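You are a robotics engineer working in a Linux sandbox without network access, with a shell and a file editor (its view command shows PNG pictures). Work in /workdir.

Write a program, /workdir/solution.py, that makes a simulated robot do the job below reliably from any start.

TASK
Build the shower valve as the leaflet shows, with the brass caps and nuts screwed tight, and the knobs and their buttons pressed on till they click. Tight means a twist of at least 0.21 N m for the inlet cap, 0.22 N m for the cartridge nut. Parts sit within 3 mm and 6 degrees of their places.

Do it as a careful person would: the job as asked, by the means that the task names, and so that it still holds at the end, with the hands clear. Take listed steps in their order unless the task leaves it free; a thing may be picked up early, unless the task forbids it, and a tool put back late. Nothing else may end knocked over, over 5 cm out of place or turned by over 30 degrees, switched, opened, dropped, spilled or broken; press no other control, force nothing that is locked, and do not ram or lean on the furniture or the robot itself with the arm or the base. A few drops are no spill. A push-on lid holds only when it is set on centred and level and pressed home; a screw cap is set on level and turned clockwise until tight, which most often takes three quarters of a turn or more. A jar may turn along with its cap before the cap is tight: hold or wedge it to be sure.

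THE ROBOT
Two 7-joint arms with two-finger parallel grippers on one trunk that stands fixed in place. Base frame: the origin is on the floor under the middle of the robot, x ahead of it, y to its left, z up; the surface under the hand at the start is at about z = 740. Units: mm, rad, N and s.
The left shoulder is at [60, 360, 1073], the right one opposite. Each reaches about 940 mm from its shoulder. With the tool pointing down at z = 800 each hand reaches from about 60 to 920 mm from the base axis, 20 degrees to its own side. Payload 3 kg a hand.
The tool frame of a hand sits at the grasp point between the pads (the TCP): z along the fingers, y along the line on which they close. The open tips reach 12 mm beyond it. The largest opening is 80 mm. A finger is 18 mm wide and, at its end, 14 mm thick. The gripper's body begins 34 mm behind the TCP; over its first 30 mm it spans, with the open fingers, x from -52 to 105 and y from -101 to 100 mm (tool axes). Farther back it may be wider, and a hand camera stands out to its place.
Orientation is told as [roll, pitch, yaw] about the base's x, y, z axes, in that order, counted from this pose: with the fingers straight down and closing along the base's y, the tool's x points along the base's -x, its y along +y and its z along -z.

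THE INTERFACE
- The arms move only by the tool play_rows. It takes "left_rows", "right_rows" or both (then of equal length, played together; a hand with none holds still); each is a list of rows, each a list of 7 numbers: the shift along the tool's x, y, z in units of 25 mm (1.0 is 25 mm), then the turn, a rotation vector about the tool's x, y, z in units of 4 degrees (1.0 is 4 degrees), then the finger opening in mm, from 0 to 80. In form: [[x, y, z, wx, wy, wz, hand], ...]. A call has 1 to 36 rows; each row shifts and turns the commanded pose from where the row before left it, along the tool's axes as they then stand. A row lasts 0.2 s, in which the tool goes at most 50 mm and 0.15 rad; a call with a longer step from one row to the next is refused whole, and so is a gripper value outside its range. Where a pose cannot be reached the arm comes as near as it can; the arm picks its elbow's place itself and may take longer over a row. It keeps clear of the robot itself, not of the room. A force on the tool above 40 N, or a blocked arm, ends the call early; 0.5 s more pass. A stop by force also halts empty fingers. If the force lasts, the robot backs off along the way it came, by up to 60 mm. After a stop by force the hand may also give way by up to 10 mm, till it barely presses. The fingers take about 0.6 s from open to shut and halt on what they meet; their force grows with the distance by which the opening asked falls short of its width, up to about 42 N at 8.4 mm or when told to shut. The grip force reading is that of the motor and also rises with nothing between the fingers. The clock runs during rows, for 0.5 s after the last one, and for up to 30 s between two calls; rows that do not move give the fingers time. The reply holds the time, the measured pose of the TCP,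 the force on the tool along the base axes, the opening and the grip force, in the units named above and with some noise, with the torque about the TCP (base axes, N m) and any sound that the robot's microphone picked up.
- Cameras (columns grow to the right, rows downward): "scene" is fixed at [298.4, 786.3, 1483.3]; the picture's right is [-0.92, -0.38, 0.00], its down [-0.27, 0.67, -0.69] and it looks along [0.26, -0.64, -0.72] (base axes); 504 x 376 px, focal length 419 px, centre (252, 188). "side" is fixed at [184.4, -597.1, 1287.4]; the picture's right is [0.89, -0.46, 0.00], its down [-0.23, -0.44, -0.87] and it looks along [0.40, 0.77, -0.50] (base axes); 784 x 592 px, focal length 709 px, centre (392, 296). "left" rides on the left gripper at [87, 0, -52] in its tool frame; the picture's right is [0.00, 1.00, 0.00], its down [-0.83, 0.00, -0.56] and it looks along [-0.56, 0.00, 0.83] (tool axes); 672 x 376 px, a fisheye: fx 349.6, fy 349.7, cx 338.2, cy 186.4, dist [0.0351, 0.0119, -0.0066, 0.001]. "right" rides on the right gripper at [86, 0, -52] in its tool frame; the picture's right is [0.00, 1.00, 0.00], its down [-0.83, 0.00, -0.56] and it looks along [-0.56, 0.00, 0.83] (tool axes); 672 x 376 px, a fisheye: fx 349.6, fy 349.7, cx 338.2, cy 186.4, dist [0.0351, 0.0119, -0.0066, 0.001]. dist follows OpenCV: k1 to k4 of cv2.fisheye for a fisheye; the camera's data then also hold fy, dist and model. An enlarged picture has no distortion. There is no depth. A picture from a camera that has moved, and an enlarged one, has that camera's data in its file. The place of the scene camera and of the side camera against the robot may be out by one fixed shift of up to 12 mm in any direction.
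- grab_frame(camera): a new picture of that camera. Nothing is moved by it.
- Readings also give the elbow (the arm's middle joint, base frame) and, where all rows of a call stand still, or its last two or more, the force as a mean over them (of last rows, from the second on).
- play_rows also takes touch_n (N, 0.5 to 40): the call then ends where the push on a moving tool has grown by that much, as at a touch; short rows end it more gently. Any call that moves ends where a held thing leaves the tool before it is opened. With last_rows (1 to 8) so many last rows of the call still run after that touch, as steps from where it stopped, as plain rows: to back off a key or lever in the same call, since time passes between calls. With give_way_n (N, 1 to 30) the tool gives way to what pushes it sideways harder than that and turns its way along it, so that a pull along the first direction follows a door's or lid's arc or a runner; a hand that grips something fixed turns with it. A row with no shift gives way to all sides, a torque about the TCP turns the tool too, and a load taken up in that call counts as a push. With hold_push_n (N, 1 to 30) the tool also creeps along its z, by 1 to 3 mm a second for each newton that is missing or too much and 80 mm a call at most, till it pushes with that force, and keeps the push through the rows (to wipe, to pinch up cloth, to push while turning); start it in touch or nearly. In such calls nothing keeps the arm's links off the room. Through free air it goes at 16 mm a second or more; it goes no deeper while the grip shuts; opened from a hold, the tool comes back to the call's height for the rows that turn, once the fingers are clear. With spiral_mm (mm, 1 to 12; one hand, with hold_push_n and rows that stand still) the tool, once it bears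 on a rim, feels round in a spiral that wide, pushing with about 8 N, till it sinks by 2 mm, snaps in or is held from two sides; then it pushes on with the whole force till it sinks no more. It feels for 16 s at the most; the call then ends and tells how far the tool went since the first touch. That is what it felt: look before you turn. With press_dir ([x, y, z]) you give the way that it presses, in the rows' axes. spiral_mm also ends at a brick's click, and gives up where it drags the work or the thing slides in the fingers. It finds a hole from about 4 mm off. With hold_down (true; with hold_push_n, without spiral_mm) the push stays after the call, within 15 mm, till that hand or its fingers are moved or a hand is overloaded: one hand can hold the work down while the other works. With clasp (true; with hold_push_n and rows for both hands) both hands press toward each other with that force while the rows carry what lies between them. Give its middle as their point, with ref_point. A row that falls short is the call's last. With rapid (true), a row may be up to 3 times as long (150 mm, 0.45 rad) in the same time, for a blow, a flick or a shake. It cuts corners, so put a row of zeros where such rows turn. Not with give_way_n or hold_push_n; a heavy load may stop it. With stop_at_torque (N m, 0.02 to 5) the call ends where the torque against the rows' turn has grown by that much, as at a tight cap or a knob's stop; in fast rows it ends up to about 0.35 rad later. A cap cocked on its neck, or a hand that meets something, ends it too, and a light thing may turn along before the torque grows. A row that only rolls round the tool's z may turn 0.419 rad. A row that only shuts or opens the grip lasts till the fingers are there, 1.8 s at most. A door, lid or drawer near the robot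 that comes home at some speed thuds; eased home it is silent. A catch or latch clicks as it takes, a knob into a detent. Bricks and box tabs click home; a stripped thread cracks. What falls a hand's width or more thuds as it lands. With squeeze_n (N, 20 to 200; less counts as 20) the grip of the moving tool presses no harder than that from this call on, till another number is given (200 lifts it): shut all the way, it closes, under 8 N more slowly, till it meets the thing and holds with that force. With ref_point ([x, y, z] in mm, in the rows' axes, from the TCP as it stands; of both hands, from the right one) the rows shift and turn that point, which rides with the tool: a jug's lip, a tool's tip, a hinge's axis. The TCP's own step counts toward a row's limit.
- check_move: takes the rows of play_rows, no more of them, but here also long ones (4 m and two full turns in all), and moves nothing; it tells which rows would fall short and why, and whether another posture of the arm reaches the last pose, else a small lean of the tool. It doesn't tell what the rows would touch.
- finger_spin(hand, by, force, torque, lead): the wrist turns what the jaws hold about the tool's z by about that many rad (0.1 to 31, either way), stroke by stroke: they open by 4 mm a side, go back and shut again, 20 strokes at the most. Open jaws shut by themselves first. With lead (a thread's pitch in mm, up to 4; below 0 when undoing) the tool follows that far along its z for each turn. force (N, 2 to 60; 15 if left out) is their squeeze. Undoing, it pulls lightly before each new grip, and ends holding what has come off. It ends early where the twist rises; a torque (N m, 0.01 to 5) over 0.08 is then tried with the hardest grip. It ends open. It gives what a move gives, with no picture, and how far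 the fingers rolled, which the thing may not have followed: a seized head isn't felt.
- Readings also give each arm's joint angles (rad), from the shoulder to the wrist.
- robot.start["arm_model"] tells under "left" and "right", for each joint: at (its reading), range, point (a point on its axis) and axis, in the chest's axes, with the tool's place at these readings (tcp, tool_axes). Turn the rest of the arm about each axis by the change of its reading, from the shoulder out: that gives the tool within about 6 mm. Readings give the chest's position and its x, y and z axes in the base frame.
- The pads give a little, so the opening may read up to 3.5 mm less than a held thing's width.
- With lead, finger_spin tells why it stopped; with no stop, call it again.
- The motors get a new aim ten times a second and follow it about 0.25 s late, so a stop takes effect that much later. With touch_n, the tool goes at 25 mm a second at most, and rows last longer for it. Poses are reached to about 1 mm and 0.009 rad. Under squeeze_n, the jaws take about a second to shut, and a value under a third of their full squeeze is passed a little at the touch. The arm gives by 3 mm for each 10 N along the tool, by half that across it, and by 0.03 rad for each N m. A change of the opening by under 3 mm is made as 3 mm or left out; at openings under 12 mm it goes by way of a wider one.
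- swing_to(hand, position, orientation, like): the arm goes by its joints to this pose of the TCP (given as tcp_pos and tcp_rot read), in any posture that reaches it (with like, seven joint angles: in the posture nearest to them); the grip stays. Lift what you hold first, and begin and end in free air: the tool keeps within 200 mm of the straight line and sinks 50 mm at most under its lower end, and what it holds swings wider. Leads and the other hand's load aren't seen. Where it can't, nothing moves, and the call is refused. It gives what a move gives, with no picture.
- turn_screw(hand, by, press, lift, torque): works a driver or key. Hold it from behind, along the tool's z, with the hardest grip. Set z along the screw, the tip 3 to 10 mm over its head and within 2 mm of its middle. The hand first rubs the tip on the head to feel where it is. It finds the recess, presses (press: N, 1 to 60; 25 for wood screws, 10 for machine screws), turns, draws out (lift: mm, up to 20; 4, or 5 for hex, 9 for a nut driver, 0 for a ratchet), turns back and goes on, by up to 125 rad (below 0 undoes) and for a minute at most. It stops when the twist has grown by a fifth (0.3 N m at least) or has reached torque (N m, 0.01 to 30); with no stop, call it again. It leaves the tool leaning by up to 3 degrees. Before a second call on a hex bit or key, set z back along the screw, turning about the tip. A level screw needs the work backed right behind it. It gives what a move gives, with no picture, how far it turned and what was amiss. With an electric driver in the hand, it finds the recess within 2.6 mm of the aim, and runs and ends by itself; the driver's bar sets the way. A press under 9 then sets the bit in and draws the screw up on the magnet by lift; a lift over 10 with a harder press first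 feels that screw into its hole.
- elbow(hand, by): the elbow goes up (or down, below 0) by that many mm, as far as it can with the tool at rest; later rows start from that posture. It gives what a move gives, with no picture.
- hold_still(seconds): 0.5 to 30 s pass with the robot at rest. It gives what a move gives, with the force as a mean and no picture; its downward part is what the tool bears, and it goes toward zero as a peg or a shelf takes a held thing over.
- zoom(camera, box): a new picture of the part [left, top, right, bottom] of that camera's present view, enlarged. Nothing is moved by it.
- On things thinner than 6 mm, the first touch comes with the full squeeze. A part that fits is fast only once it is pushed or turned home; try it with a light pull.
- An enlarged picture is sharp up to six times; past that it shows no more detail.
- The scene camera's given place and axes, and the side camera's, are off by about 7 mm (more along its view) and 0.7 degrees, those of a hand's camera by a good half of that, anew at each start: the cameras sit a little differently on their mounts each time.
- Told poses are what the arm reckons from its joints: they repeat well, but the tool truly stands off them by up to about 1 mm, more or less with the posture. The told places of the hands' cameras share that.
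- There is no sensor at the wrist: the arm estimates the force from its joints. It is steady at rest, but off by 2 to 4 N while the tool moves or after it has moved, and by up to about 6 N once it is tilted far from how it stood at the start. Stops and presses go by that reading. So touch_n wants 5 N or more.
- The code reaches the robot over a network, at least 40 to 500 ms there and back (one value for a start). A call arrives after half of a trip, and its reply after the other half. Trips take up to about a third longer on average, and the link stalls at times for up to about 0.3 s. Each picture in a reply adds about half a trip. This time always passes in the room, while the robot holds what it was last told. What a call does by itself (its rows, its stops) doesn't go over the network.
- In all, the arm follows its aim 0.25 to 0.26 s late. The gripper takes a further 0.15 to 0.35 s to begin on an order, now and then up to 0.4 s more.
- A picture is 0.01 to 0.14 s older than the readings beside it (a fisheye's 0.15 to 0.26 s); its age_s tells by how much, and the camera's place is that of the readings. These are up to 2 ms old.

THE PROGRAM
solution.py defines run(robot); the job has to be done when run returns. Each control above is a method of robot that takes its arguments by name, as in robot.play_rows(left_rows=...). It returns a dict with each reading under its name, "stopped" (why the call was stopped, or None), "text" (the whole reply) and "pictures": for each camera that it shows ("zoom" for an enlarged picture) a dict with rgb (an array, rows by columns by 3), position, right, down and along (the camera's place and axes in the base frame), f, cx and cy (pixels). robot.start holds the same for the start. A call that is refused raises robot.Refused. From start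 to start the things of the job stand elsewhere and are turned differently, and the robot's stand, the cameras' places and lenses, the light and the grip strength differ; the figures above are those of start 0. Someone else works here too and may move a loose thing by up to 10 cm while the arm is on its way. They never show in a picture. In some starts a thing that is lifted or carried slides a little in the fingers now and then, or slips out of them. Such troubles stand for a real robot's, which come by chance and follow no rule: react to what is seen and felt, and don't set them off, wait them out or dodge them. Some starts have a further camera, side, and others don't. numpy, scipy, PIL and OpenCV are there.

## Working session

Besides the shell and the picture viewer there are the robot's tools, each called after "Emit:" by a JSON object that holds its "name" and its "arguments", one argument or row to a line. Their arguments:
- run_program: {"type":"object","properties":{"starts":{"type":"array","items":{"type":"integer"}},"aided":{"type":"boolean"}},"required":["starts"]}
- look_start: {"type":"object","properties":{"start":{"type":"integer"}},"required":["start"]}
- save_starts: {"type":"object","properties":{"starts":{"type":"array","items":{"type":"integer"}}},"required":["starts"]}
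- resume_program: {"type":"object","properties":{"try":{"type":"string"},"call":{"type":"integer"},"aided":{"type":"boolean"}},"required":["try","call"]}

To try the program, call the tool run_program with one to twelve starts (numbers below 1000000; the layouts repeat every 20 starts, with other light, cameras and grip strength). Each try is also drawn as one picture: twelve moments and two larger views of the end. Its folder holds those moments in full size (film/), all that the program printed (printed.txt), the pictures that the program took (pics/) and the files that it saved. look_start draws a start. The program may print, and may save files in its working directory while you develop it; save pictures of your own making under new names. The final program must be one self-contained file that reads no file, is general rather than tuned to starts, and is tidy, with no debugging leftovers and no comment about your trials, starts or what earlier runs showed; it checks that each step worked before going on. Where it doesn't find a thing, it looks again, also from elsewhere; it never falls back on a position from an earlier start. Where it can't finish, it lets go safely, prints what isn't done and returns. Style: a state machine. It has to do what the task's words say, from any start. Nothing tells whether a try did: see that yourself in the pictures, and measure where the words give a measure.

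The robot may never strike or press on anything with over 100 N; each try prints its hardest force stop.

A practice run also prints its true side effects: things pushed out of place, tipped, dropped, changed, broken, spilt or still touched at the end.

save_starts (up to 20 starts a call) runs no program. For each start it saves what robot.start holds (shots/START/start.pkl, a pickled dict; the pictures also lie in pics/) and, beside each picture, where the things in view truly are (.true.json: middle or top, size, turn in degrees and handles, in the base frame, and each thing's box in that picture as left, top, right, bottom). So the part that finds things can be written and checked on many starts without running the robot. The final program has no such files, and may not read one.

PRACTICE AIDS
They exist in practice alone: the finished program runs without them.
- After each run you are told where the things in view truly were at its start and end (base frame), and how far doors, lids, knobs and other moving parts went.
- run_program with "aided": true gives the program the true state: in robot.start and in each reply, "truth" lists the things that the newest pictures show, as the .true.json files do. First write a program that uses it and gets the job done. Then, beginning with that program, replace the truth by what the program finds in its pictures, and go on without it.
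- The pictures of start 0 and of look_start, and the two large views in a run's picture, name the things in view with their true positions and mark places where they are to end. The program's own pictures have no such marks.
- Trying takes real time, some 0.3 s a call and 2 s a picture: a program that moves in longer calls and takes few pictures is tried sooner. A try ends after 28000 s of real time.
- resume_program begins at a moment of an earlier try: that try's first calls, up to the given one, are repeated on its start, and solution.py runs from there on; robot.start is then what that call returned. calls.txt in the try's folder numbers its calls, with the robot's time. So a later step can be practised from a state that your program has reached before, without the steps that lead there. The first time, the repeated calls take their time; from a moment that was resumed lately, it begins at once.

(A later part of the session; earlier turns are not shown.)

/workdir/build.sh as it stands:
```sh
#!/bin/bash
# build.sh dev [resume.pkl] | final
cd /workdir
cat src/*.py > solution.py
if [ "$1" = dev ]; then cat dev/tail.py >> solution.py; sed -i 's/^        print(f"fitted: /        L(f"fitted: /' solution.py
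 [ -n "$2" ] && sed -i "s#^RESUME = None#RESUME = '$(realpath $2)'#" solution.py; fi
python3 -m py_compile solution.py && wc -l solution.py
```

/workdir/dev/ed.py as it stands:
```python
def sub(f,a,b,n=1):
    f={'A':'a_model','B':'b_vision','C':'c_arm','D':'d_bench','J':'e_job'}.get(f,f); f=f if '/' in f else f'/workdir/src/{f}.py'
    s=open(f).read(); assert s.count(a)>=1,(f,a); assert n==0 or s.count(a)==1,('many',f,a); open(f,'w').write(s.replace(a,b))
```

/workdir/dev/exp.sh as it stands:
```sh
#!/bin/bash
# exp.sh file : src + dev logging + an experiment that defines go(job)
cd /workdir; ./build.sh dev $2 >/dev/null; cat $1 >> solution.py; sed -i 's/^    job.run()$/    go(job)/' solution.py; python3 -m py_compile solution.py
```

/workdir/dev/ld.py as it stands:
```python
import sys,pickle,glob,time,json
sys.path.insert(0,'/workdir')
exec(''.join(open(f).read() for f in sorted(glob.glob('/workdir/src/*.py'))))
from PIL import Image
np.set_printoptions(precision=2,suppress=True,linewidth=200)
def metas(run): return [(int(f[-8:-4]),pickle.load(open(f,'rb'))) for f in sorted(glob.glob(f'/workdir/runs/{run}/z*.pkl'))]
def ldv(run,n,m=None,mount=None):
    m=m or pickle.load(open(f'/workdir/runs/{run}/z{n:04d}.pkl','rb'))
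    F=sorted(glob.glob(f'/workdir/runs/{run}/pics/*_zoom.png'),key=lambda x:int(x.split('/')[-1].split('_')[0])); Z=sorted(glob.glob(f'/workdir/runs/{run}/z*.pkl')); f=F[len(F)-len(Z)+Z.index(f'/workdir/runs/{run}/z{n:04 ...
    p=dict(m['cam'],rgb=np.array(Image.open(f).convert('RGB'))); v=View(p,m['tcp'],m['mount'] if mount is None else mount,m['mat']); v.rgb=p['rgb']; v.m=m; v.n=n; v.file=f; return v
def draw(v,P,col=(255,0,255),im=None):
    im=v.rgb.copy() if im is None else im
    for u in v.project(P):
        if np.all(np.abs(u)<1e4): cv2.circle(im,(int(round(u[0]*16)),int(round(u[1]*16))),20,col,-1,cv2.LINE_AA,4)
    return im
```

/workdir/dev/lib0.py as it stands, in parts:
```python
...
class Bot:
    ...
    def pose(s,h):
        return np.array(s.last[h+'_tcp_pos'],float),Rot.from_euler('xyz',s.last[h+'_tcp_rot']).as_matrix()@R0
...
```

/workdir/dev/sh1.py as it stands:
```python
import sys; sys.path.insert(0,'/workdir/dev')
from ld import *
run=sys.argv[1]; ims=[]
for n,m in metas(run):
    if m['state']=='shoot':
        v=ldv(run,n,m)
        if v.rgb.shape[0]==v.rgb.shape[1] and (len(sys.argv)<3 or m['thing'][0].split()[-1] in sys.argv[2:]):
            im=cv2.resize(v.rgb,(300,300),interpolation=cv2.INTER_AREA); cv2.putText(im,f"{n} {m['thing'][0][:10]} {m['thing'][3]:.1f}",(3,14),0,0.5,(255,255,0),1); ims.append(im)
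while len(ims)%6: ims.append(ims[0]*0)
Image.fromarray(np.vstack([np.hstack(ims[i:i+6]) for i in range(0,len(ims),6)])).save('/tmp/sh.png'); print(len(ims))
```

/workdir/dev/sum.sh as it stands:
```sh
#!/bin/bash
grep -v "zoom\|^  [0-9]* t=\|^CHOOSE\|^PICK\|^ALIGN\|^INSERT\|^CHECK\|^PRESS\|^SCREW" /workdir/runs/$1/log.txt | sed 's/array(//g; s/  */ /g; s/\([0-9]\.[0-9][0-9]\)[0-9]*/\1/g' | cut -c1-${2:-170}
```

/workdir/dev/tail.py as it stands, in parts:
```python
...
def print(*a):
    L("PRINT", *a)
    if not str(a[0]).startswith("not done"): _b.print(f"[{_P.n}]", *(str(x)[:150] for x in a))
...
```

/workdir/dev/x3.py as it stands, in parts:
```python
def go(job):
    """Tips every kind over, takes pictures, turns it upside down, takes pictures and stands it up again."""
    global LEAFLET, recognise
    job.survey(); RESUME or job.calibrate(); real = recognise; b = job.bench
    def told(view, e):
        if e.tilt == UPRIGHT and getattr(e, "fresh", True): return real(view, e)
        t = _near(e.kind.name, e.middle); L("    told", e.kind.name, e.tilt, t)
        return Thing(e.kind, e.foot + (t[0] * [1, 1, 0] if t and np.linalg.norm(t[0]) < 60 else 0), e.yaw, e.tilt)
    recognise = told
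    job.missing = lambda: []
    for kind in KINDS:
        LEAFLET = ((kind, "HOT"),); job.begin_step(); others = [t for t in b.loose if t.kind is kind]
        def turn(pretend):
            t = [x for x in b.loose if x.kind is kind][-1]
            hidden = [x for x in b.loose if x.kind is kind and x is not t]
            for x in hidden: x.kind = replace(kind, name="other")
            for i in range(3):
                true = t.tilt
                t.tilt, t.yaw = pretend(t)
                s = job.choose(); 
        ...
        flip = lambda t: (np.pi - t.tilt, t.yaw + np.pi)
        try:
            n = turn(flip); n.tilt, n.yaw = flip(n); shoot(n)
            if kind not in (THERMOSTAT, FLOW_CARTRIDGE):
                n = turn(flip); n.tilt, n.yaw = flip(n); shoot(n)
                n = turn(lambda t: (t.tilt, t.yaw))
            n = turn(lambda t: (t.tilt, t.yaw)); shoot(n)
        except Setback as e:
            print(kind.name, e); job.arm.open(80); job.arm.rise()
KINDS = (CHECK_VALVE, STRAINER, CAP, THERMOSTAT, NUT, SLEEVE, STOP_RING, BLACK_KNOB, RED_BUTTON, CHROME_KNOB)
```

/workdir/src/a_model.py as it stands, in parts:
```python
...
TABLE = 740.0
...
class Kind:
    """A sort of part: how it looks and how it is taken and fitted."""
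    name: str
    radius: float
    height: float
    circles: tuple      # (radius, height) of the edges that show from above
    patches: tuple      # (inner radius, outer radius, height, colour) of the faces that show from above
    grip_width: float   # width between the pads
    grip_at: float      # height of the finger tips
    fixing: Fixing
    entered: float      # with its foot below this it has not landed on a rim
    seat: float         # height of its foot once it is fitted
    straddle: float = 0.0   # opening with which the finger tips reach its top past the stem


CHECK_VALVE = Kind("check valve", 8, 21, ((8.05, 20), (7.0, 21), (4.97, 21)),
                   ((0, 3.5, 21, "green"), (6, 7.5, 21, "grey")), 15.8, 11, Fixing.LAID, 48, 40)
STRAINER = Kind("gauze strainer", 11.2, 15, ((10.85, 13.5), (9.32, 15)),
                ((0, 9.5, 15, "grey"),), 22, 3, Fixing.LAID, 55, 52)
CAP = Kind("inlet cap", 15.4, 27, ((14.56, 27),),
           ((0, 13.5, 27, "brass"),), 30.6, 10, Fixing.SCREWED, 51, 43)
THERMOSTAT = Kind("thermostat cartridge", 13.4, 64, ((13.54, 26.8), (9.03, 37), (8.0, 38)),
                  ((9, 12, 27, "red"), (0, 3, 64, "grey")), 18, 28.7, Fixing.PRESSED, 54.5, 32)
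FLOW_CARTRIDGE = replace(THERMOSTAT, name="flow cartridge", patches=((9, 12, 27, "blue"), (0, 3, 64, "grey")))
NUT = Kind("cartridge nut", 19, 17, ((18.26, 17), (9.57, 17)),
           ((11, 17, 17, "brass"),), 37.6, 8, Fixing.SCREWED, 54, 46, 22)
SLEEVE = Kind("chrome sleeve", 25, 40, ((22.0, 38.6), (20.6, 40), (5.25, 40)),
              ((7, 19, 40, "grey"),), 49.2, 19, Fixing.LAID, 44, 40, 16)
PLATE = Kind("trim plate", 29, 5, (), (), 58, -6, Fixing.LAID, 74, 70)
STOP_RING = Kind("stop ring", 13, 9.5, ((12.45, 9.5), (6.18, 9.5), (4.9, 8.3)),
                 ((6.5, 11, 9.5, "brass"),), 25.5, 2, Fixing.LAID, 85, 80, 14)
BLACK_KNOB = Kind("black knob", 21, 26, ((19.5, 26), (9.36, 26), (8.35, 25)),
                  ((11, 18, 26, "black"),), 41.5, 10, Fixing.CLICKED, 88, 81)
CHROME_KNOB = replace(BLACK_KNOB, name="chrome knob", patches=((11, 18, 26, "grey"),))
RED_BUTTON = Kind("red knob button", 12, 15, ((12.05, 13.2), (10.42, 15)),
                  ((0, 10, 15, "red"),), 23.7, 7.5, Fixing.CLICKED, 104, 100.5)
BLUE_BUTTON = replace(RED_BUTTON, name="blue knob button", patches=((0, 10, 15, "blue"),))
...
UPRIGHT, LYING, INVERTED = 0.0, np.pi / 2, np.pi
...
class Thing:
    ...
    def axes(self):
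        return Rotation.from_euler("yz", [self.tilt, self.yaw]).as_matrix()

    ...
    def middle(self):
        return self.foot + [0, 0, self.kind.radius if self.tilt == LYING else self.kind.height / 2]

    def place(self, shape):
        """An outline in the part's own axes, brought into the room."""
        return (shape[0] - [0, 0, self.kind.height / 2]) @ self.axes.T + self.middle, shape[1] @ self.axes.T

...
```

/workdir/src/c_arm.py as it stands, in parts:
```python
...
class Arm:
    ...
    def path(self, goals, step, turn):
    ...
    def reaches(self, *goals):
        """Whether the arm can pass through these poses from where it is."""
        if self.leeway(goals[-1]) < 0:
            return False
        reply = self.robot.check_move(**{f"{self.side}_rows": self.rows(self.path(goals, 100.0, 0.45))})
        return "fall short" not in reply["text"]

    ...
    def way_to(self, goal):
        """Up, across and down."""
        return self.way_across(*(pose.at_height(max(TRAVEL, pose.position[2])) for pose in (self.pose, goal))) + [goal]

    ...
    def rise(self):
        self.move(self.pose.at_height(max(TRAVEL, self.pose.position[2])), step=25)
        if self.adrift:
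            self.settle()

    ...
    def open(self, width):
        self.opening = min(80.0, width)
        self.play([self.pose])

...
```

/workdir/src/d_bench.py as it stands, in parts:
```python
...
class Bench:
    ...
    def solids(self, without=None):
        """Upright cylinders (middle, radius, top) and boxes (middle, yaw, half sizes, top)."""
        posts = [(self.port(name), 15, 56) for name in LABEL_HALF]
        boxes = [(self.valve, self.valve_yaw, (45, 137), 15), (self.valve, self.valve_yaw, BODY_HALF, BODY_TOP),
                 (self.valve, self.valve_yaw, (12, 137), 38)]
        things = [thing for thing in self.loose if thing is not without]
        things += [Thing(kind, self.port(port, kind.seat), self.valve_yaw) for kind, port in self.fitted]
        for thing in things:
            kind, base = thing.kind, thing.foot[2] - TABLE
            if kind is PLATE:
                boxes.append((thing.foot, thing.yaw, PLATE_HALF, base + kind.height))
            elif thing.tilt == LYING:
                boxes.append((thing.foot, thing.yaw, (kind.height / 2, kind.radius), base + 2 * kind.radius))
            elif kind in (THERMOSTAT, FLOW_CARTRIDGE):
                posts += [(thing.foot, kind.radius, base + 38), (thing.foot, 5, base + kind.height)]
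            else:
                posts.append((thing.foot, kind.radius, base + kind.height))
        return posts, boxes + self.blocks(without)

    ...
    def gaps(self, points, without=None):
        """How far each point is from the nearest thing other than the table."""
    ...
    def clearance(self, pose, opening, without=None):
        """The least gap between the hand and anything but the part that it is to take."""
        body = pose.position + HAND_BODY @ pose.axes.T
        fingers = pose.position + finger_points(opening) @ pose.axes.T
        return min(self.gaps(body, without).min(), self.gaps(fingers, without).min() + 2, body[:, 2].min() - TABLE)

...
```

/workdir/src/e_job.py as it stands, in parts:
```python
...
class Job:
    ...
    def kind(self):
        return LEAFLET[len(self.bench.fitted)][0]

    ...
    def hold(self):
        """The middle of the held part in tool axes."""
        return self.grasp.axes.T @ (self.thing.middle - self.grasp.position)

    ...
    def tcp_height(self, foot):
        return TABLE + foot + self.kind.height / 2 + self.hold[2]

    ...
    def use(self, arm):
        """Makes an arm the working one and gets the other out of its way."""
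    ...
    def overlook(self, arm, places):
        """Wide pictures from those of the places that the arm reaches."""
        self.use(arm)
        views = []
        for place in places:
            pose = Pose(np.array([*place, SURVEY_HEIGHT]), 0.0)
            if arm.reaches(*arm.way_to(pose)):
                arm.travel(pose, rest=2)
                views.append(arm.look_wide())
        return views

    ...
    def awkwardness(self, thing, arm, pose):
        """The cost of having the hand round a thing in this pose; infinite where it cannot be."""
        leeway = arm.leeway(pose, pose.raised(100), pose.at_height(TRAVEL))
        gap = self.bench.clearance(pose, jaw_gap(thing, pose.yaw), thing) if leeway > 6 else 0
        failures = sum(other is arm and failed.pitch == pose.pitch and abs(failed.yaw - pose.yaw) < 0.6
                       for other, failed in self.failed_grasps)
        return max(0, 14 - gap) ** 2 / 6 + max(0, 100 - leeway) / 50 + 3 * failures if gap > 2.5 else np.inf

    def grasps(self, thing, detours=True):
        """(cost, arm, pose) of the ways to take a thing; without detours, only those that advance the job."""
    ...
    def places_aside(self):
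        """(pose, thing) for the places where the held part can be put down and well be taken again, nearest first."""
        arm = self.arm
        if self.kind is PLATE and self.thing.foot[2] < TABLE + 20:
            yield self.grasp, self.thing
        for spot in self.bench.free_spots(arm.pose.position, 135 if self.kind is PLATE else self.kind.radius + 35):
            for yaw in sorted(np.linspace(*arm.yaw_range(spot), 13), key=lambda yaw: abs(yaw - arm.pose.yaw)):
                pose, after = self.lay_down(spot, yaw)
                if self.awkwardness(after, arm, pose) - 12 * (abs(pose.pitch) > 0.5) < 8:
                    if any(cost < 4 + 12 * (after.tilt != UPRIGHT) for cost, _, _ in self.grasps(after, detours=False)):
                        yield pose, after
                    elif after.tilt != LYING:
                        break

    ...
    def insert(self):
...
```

View /tmp/sh.png

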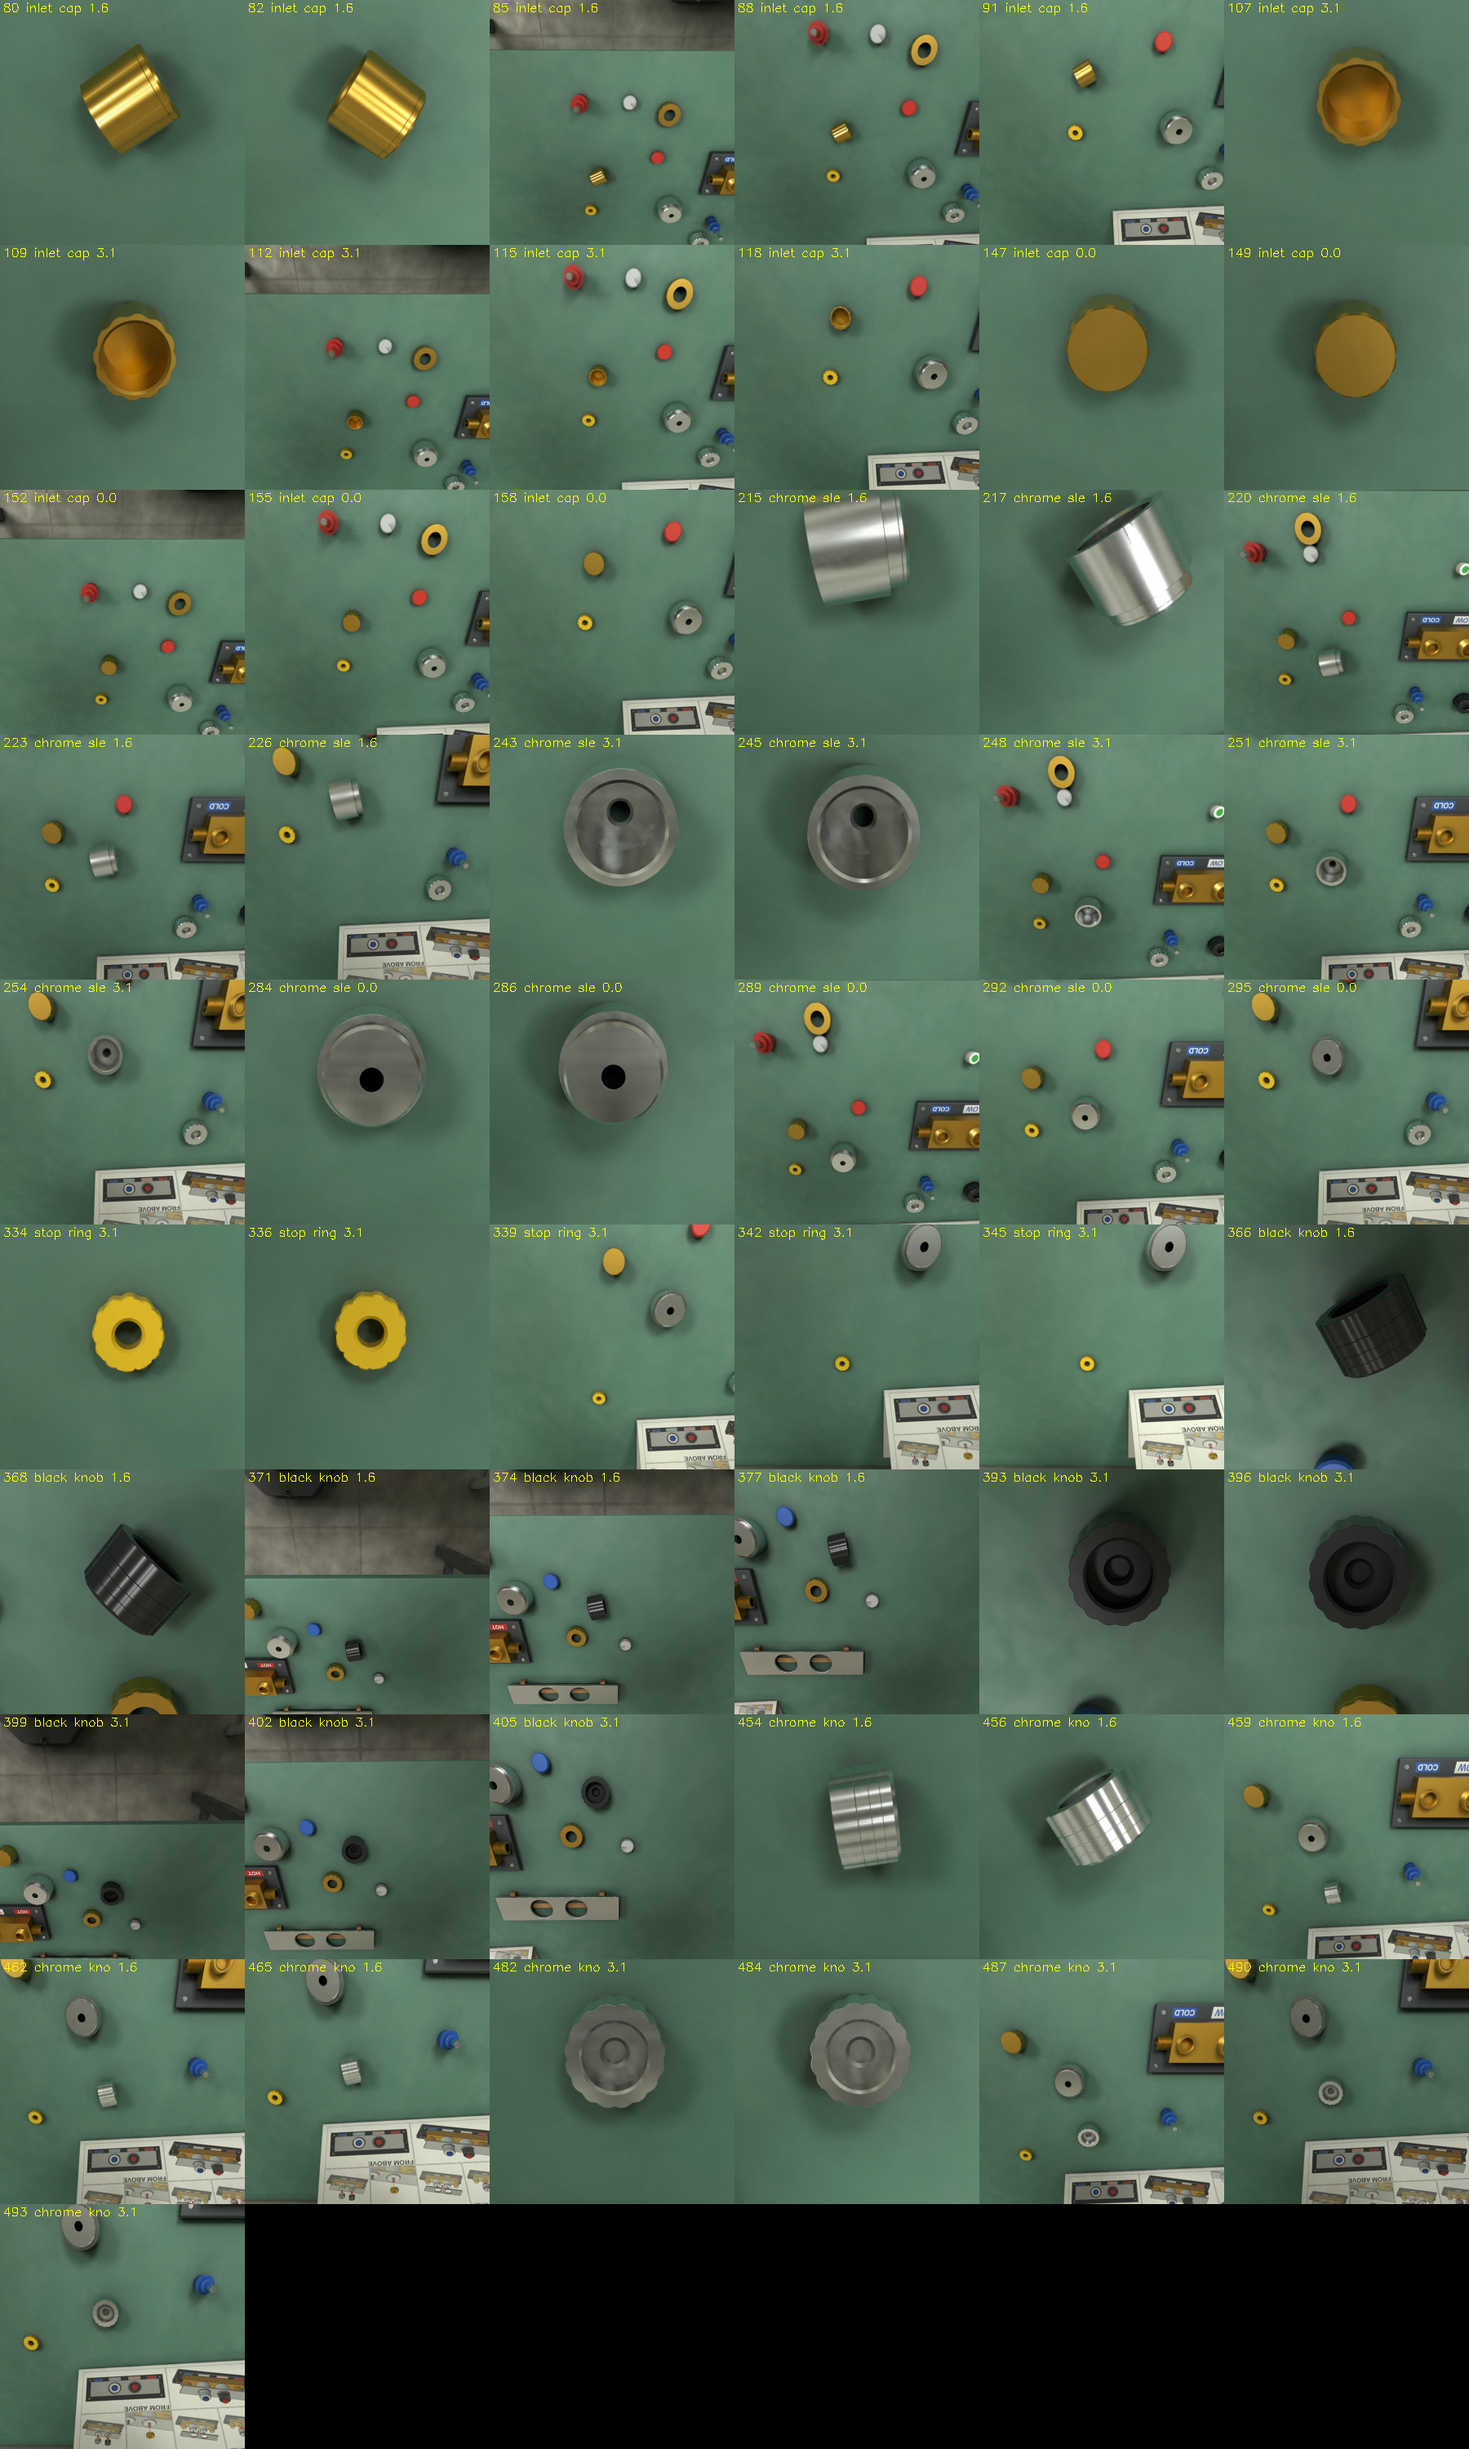

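```bash
cd /workdir && cat dev/ed.py && python3 - <<'E'
import sys; sys.path.insert(0,'dev')
from ed import sub
sub('D','''        return min(self.gaps(body, without).min(), self.gaps(fingers, without).min() + 2, body[:, 2].min() - TABLE)''',
'''        if body[:, 2].min() < TABLE + 3:
            return 0.0
        return min(self.gaps(body, without).min(), self.gaps(fingers, without).min() + 2)''')
sub('J','''                if self.awkwardness(after, arm, pose) - 12 * (abs(pose.pitch) > 0.5) < 8:
                    if any(cost < 4 + 12 * (after.tilt != UPRIGHT) for cost, _, _ in self.grasps(after, detours=False)):''',
'''                if self.awkwardness(after, arm, pose) < 5:
                    if any(cost < 4 for cost, _, _ in self.grasps(after, detours=False)):''')
sub('A','''    straddle: float = 0.0   # opening with which the finger tips reach its top past the stem
''','''    straddle: float = 0.0   # opening with which the finger tips reach its top past the stem

    @property
    def middle(self):
        """The height of its middle; a cartridge's thin stem does not count."""
        return min(self.height / 2, 22.0)
''')
sub('A','self.kind.radius if self.tilt == LYING else self.kind.height / 2]','self.kind.radius if self.tilt == LYING else self.kind.middle]')
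sub('A','(shape[0] - [0, 0, self.kind.height / 2]) @','(shape[0] - [0, 0, self.kind.middle]) @')
sub('J','TABLE + foot + self.kind.height / 2 + self.hold[2]','TABLE + foot + self.kind.middle + self.hold[2]')
sub('D','''boxes.append((thing.foot, thing.yaw, (kind.height / 2, kind.radius), base + 2 * kind.radius))''',
'''middle = thing.foot + (kind.height / 2 - kind.middle) * thing.axes[:, 2]
                boxes.append((middle, thing.yaw, (kind.height / 2, kind.radius), base + 2 * kind.radius))''')
sub('dev/x3.py','''    job.missing = lambda: []
''','''    job.missing = lambda: []
    _gw = grip_width; globals()["grip_width"] = lambda t, y: 2 * t.kind.radius if t.kind.height > 60 and t.tilt == INVERTED else _gw(t, y)
''')
sub('dev/x3.py','''            print(kind.name, e); job.arm.open(80); job.arm.rise()''','''            print(kind.name, e); job.arm.open(80); job.arm.rise()
            if job.thing not in b.loose: b.loose.append(job.thing)''')
sub('dev/x3.py','KINDS = (CHECK_VALVE, STRAINER, CAP, THERMOSTAT, NUT, SLEEVE, STOP_RING, BLACK_KNOB, RED_BUTTON, CHROME_KNOB)','KINDS = (CHECK_VALVE, STRAINER, THERMOSTAT, NUT, STOP_RING, RED_BUTTON, FLOW_CARTRIDGE, BLUE_BUTTON)')
E
dev/exp.sh dev/x3.py runs/033_start22/s0128.pkl
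```

```text
def sub(f,a,b,n=1):
    f={'A':'a_model','B':'b_vision','C':'c_arm','D':'d_bench','J':'e_job'}.get(f,f); f=f if '/' in f else f'/workdir/src/{f}.py'
    s=open(f).read(); assert s.count(a)>=1,(f,a); assert n==0 or s.count(a)==1,('many',f,a); open(f,'w').write(s.replace(a,b))
```

Emit:
{"name": "resume_program", "arguments": {
  "try": "033_start22",
  "call": 128,
  "aided": true
}}

```text
start 22: the program ran to its end; ended at 609 s after 289 calls; force stops 0; side effects: none; picture: runs/036_start22/film.png
truly, at the start (base frame, mm): check valve middle [463.0, -67.0, 750.0], turned 128.0 degrees; gauze strainer middle [585.0, 338.0, 747.0], turned -5.0 degrees; check valve middle [414.0, -89.0, 750.0], turned 93.0 degrees; gauze strainer middle [465.0, -172.0, 747.0], turned 116.0 degrees; thermostat cartridge middle [442.0, -380.0, 772.0], turned 144.0 degrees; chrome sleeve middle [487.0, 147.0, 760.0], turned 0.0 degrees; flow cartridge middle [708.0, -93.0, 772.0], turned -31.0 degrees; chrome sleeve middle [663.0, -202.0, 760.0], turned -119.0 degrees; trim plate middle [715.0, 200.0, 754.0], turned -90.0 degrees; stop ring middle [677.0, -376.0, 745.0], turned 50.0 degrees; inlet cap middle [419.0, 102.0, 753.0], turned -153.0 degrees; inlet cap middle [520.0, -318.0, 753.0], turned -80.0 degrees; cartridge nut middle [566.0, 243.0, 748.0], turned 141.0 degrees; black knob middle [735.0, 21.0, 753.0], turned -2.0 degrees; red knob button middle [542.0, -241.0, 748.0], turned 75.0 degrees; cartridge nut middle [461.0, -232.0, 748.0], turned 145.0 degrees
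truly, at the end (base frame, mm): check valve middle [463.0, -67.0, 750.0], turned 128.0 degrees; gauze strainer middle [585.0, 338.0, 747.0], turned -5.0 degrees; check valve middle [414.0, -20.0, 750.0], turned 97.0 degrees; gauze strainer middle [466.0, -171.0, 747.0], turned 117.0 degrees; thermostat cartridge middle [441.0, -440.0, 772.0], turned 123.0 degrees; chrome sleeve middle [487.0, 147.0, 760.0], turned 0.0 degrees; flow cartridge middle [414.0, 260.0, 772.0], turned -171.0 degrees; chrome sleeve middle [663.0, -202.0, 760.0], turned -119.0 degrees; trim plate middle [715.0, 200.0, 754.0], turned -90.0 degrees; stop ring middle [671.0, -438.0, 752.0], turned -4.0 degrees; inlet cap middle [419.0, 102.0, 753.0], turned -153.0 degrees; inlet cap middle [520.0, -318.0, 753.0], turned -80.0 degrees; cartridge nut middle [571.0, 241.0, 748.0], turned 140.0 degrees; black knob middle [735.0, 21.0, 753.0], turned -2.0 degrees; red knob button middle [542.0, -241.0, 748.0], turned 75.0 degrees; cartridge nut middle [416.0, -297.0, 759.0], turned 169.0 degrees
[31] check valve no hand can get at the check valve
[39] gauze strainer there is no free spot on the table
[129] cartridge nut there is no free spot on the table
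[166] stop ring there is no free spot on the table
[176] red knob button there is no free spot on the table
[287] blue knob button the fingers did not find the blue knob button
fitted 0 calls 289 clock 608.7
```

```bash
cd /workdir && dev/sum.sh 036_start22 200 | grep -v "^ match\|^ held" | head -150; sed -i 's/if v.rgb.shape\[0\]==v.rgb.shape\[1\] and/if v.lens[0,0]>900 and/' dev/sh1.py; python3 dev/sh1.py 036_start22
```

```text
 check valve left [412.93 -89.6 740. ] yaw -1.57 pitch 0.00 gap 17 cpu 0.5
 recognise check valve ([414.31, -88.95, 740. ]), 6.28, 0.0) truth-found ([-0.31, -0.05, -0.5 ]), 0, 93.0, [740.0, 761.0])
SET_ASIDE 0 call 12
 check valve left [414. -20. 740.] yaw -0.04 pitch 0.00 gap 30 cpu 0.3
 recognise check valve ([414.4 , -20.01, 740. ]), np.float64(12.53), 0.0) truth-found ([-0.4 , 0.01, -0.5 ]), 0, 91.0, [740.0, 761.0])
SET_ASIDE 0 call 25
PRINT check valve no hand can get at the check valve
 gauze strainer left [ 464.3 -172.1 740. ] yaw -0.79 pitch -0.58 gap 14 cpu 0.4
 recognise gauze strainer ([ 465.75, -172.24, 740. ]), 0.0, 0.0) truth-found ([-0.75, 0.24, -0.5 ]), 0, 116.0, [740.0, 755.0])
SET_ASIDE 0 call 39
PRINT gauze strainer there is no free spot on the table
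 thermostat cartridge right [ 441.5 -380.2 740. ] yaw 1.57 pitch -0.58 gap 47 cpu 0.3
 recognise thermostat cartridge ([ 441.76, -380.53, 740. ]), 0.0, 0.0) truth-found ([ 0.24, 0.53, 10. ]), 0, 144.0, [740.0, 804.0])
SET_ASIDE 0 call 49
 shot thermostat cartridge 1.57 7.70 ([-1. , 11. , 0.6]), 84, 166.0, [732.0, 777.0])
 shot thermostat cartridge 1.57 7.70 ([-1. , 11. , 0.6]), 84, 166.0, [732.0, 777.0])
 thermostat cartridge right [ 442. -440. 740.] yaw 1.42 pitch 0.90 gap 24 cpu 0.0
 told thermostat cartridge 1.57 ([-1. , 11. , 0.6]), 84, 166.0, [732.0, 777.0])
SET_ASIDE 0 call 76
 shot thermostat cartridge 0.0 1.41 ([-1., 0., 10.]), 0, 123.0, [740.0, 804.0])
 shot thermostat cartridge 0.0 1.41 ([-1., 0., 10.]), 0, 123.0, [740.0, 804.0])
 cartridge nut right [ 460.3 -232.3 740. ] yaw 1.57 pitch -0.58 gap 14 cpu 0.4
 recognise cartridge nut ([ 461.15, -232.35, 740. ]), 0.0, 0.0) truth-found ([-0.15, 0.35, -0.5 ]), 0, 145.0, [740.0, 757.0])
SET_ASIDE 0 call 102
 shot cartridge nut 1.57 7.65 ([5., 2., 0.]), 90, 169.0, [734.0, 784.0])
 shot cartridge nut 1.57 7.65 ([5., 2., 0.]), 90, 169.0, [734.0, 784.0])
 cartridge nut right [ 414. -300. 740.] yaw 1.37 pitch -0.58 gap 16 cpu 0.1
 told cartridge nut 1.57 ([5., 2., 0.]), 90, 169.0, [734.0, 784.0])
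SET_ASIDE 0 call 129
PRINT cartridge nut there is no free spot on the table
 stop ring right [ 677.04 -375.68 740. ] yaw 1.57 pitch -0.58 gap 62 cpu 0.3
 recognise stop ring ([ 676.82, -376.06, 740. ]), 0.0, 0.0) truth-found ([0.18, 0.06, 0.25]), 0, 50.0, [740.0, 749.0])
SET_ASIDE 0 call 138
 shot stop ring 1.57 7.77 ([ 5., 2., -1.]), 90, -4.0, [735.0, 769.0])
 shot stop ring 1.57 7.77 ([ 5., 2., -1.]), 90, -4.0, [735.0, 769.0])
 stop ring right [ 666. -440. 740.] yaw 1.49 pitch -0.58 gap 104 cpu 0.1
 told stop ring 1.57 ([ 5., 2., -1.]), 90, -4.0, [735.0, 769.0])
SET_ASIDE 0 call 166
PRINT stop ring there is no free spot on the table
 red knob button left [ 540.93 -241.47 740. ] yaw -0.26 pitch -0.58 gap 14 cpu 0.4
 recognise red knob button ([ 541.91, -241.75, 740. ]), 0.0, 0.0) truth-found ([0.09, 0.75, 0.5 ]), 0, 75.0, [740.0, 755.0])
SET_ASIDE 0 call 176
PRINT red knob button there is no free spot on the table
 179 check_move short right hand would fall short: row 5, 6, 7, 8, 9, 10 (row 5: the arm would meet the other arm; short by 59.0 mm and 0.20 rad; no clear posture reaches 
 180 check_move short right hand would fall short: row 5, 6, 7, 8, 9, 10 (row 5: the arm would meet the other arm; short by 30.0 mm and 0.12 rad; no clear posture reaches 
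 181 check_move short right hand would fall short: row 6, 7, 8, 9, 10 (row 6: the arm would meet the other arm; short by 90.0 mm and 0.41 rad; no clear posture reaches the
 182 check_move short right hand would fall short: row 5, 6, 7, 8, 9, 10 (row 5: the arm would meet the other arm; short by 70.0 mm and 0.05 rad; no clear posture reaches 
 183 check_move short right hand would fall short: row 11 (row 11: the arm would meet the other arm; short by 68.0 mm and 0.0 rad; no clear posture reaches the last pose fr
 184 check_move short right hand would fall short: row 9, 10 (row 9: the arm would meet the other arm; short by 11.0 mm and 0.0 rad; no clear posture reaches the last pose 
 185 check_move short right hand would fall short: row 11 (row 11: the arm would meet the other arm; short by 73.0 mm and 0.0 rad; no clear posture reaches the last pose fr
 186 check_move short right hand would fall short: row 9, 10 (row 9: the arm would meet the other arm; short by 12.0 mm and 0.0 rad; no clear posture reaches the last pose 
 187 check_move short right hand would fall short: row 12 (row 12: the arm would meet the other arm; short by 73.0 mm and 0.0 rad; no clear posture reaches the last pose fr
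 188 check_move short right hand would fall short: row 9, 10 (row 9: the arm would meet the other arm; short by 12.0 mm and 0.0 rad; no clear posture reaches the last pose 
 189 check_move short right hand would fall short: row 5, 6, 7, 8, 9, 10 (row 5: the arm would meet the other arm; short by 4.0 mm and 0.0 rad; no clear posture reaches the
 190 check_move short right hand would fall short: row 5, 6, 7, 8, 9, 10 (row 5: the arm would meet the other arm; short by 18.0 mm and 0.01 rad; no clear posture reaches 
 191 check_move short right hand would fall short: row 5, 6, 7, 8, 9, 10 (row 5: the arm would meet the other arm; short by 30.0 mm and 0.05 rad; no clear posture reaches 
 192 check_move short right hand would fall short: row 12 (row 12: the arm would meet the other arm; short by 71.0 mm and 0.0 rad; no clear posture reaches the last pose fr
 193 check_move short right hand would fall short: row 5, 6, 7, 8, 9, 10 (row 5: the arm would meet the other arm; short by 50.0 mm and 0.20 rad; no clear posture reaches 
 194 check_move short right hand would fall short: row 5, 6, 7, 8, 9, 10 (row 5: the arm would meet the other arm; short by 24.0 mm and 0.10 rad; no clear posture reaches 
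 195 check_move short right hand would fall short: row 6, 7, 8, 9, 10, 11 (row 6: the arm would meet the other arm; short by 39.0 mm and 0.19 rad; no clear posture reaches
 196 check_move short right hand would fall short: row 6, 7, 8, 9, 10, 11 (row 6: the arm would meet the other arm; short by 8.0 mm and 0.05 rad; no clear posture reaches 
 197 check_move short right hand would fall short: row 7, 8, 9, 10, 11, 12 (row 7: the arm would meet the other arm; short by 43.0 mm and 0.24 rad; no clear posture reache
 198 check_move short right hand would fall short: row 5, 6, 7, 8, 9, 10 (row 5: the arm would meet the other arm; short by 45.0 mm and 0.15 rad; another posture of the ar
 flow cartridge left [707.67 -93.47 740. ] yaw -3.67 pitch 0.26 gap 19 cpu 0.4
 recognise flow cartridge ([707.89, -94.05, 740. ]), 0.0, 0.0) truth-found ([ 0.11, 1.05, 10. ]), 0, -31.0, [740.0, 804.0])
SET_ASIDE 0 call 205
 flow cartridge left [470. 8. 740.] yaw 0.08 pitch -0.58 gap 12 cpu 0.5
 recognise flow cartridge ([470.3 , 8.84, 740. ]), 0.0, 0.0) truth-found ([-0.3 , 0.16, 10. ]), 0, -26.0, [740.0, 804.0])
SET_ASIDE 0 call 218
 shot flow cartridge 1.57 6.88 ([11. , 5. , 0.6]), 84, -44.0, [733.0, 775.0])
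 shot flow cartridge 1.57 6.88 ([11. , 5. , 0.6]), 84, -44.0, [733.0, 775.0])
 flow cartridge left [414. 260. 740.] yaw -2.54 pitch -0.58 gap 14 cpu 0.1
 told flow cartridge 1.57 ([11. , 5. , 0.6]), 84, -44.0, [733.0, 775.0])
SET_ASIDE 0 call 245
 shot flow cartridge 0.0 3.74 ([ 0., 0., 10.]), 0, -171.0, [740.0, 804.0])
 shot flow cartridge 0.0 3.74 ([ 0., 0., 10.]), 0, -171.0, [740.0, 804.0])
 267 check_move short right hand would fall short: row 10, 11, 12 (row 10: the arm would meet the other arm; short by 70.0 mm and 0.19 rad; another posture of the arm reac
 blue knob button left [461.2 210.1 740. ] yaw -1.57 pitch 0.00 gap 9 cpu 0.5
 recognise blue knob button ([461.57, 209.78, 740. ]), 0.0, 0.0) truth-found None
SET_ASIDE 0 call 273
 blue knob button left [498. 260. 740.] yaw -2.00 pitch -0.58 gap 12 cpu 0.4
 recognise blue knob button ([498.66, 260.57, 740. ]), 0.0, 0.0) truth-found None
PRINT blue knob button the fingers did not find the blue knob button
12
```

View /tmp/sh.png

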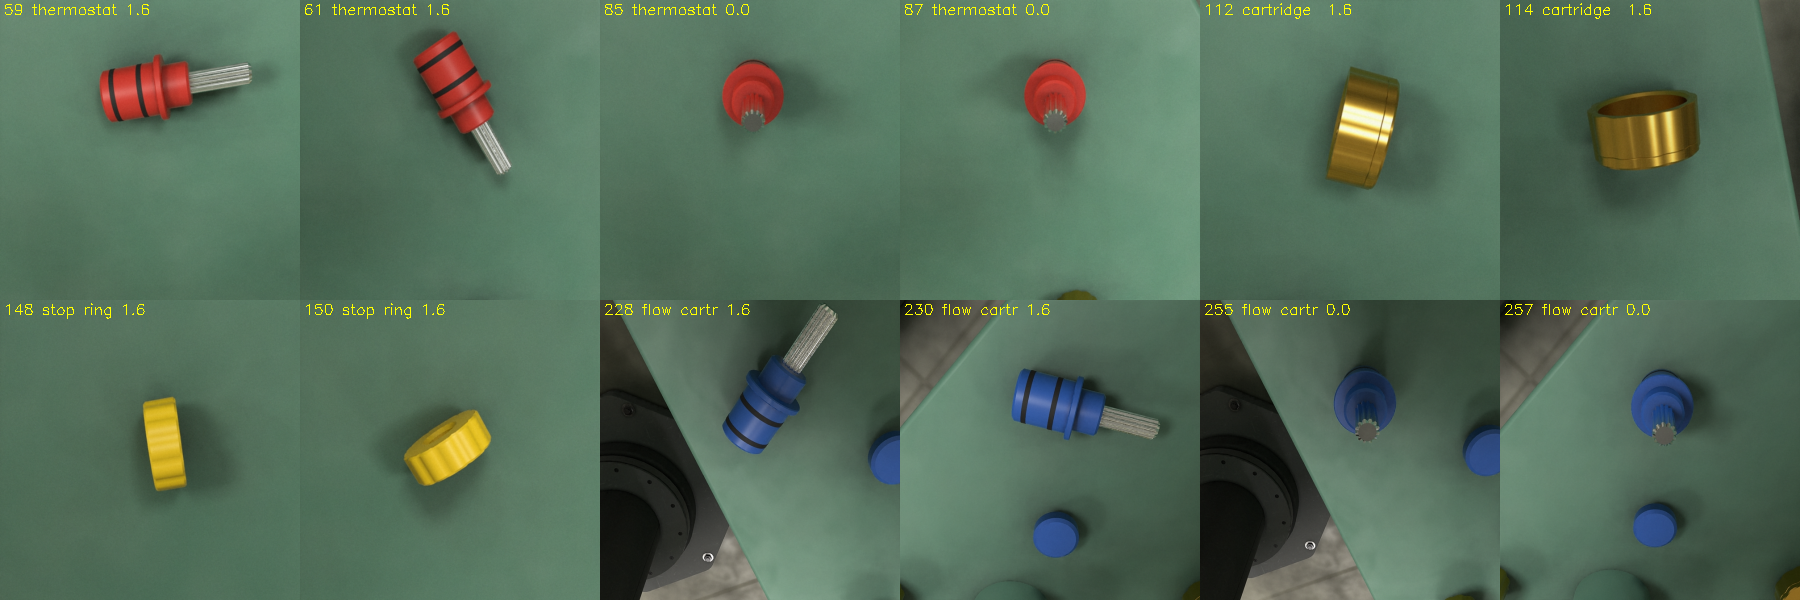

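```bash
cd /workdir && python3 - <<'E'
import sys; sys.path.insert(0,'dev')
from ed import sub
sub('D','TABLE + 3:','TABLE + 2.5:')
sub('J','''            if arm.reaches(*arm.way_to(pose)):
                self.use(arm)
                self.thing''','''            self.use(arm)
            if arm.reaches(*arm.way_to(pose)):
                self.thing''')
sub('J','self.kind.radius + 35):','self.kind.radius + 45):')
sub('dev/x3.py','''    job.missing = lambda: []
''','''    job.missing = lambda: []
    for t in b.loose:
        if t.kind is not PLATE: t.tilt, t.yaw = 0.0, 0.0
''')
sub('dev/x3.py','KINDS = (CHECK_VALVE, STRAINER, THERMOSTAT, NUT, STOP_RING, RED_BUTTON, FLOW_CARTRIDGE, BLUE_BUTTON)','KINDS = (CHECK_VALVE, STRAINER, NUT, STOP_RING, RED_BUTTON)')
E
dev/exp.sh dev/x3.py runs/033_start22/s0128.pkl
```

```text
(no output)
```

Emit:
{"name": "resume_program", "arguments": {
  "try": "033_start22",
  "call": 128,
  "aided": true
}}

```text
start 22: the program ran to its end; ended at 859 s after 420 calls; force stops 0; side effects: none; picture: runs/037_start22/film.png
truly, at the start (base frame, mm): check valve middle [463.0, -67.0, 750.0], turned 128.0 degrees; gauze strainer middle [585.0, 338.0, 747.0], turned -5.0 degrees; check valve middle [414.0, -89.0, 750.0], turned 93.0 degrees; gauze strainer middle [465.0, -172.0, 747.0], turned 116.0 degrees; thermostat cartridge middle [442.0, -380.0, 772.0], turned 144.0 degrees; chrome sleeve middle [487.0, 147.0, 760.0], turned 0.0 degrees; flow cartridge middle [708.0, -93.0, 772.0], turned -31.0 degrees; chrome sleeve middle [663.0, -202.0, 760.0], turned -119.0 degrees; trim plate middle [715.0, 200.0, 754.0], turned -90.0 degrees; stop ring middle [677.0, -376.0, 745.0], turned 50.0 degrees; inlet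 cap middle [419.0, 102.0, 753.0], turned -153.0 degrees; inlet cap middle [520.0, -318.0, 753.0], turned -80.0 degrees; cartridge nut middle [566.0, 243.0, 748.0], turned 141.0 degrees; black knob middle [735.0, 21.0, 753.0], turned -2.0 degrees; red knob button middle [542.0, -241.0, 748.0], turned 75.0 degrees; cartridge nut middle [461.0, -232.0, 748.0], turned 145.0 degrees
truly, at the end (base frame, mm): check valve middle [463.0, -67.0, 750.0], turned 128.0 degrees; gauze strainer middle [585.0, 338.0, 747.0], turned -5.0 degrees; check valve middle [415.0, -18.0, 750.0], turned -41.0 degrees; gauze strainer middle [441.0, 289.0, 747.0], turned 95.0 degrees; thermostat cartridge middle [442.0, -380.0, 772.0], turned 144.0 degrees; chrome sleeve middle [487.0, 147.0, 760.0], turned 0.0 degrees; flow cartridge middle [708.0, -93.0, 772.0], turned -31.0 degrees; chrome sleeve middle [663.0, -202.0, 760.0], turned -119.0 degrees; trim plate middle [715.0, 200.0, 754.0], turned -90.0 degrees; stop ring middle [640.0, -438.0, 745.0], turned 59.0 degrees; inlet cap middle [419.0, 102.0, 753.0], turned -153.0 degrees; inlet cap middle [520.0, -318.0, 753.0], turned -80.0 degrees; cartridge nut middle [566.0, 243.0, 748.0], turned 141.0 degrees; black knob middle [735.0, 21.0, 753.0], turned -2.0 degrees; red knob button middle [656.0, 404.0, 752.0], turned -36.0 degrees; cartridge nut middle [483.0, 352.0, 759.0], turned -61.0 degrees
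[226] cartridge nut the place cannot be looked at
fitted 0 calls 420 clock 858.6
```

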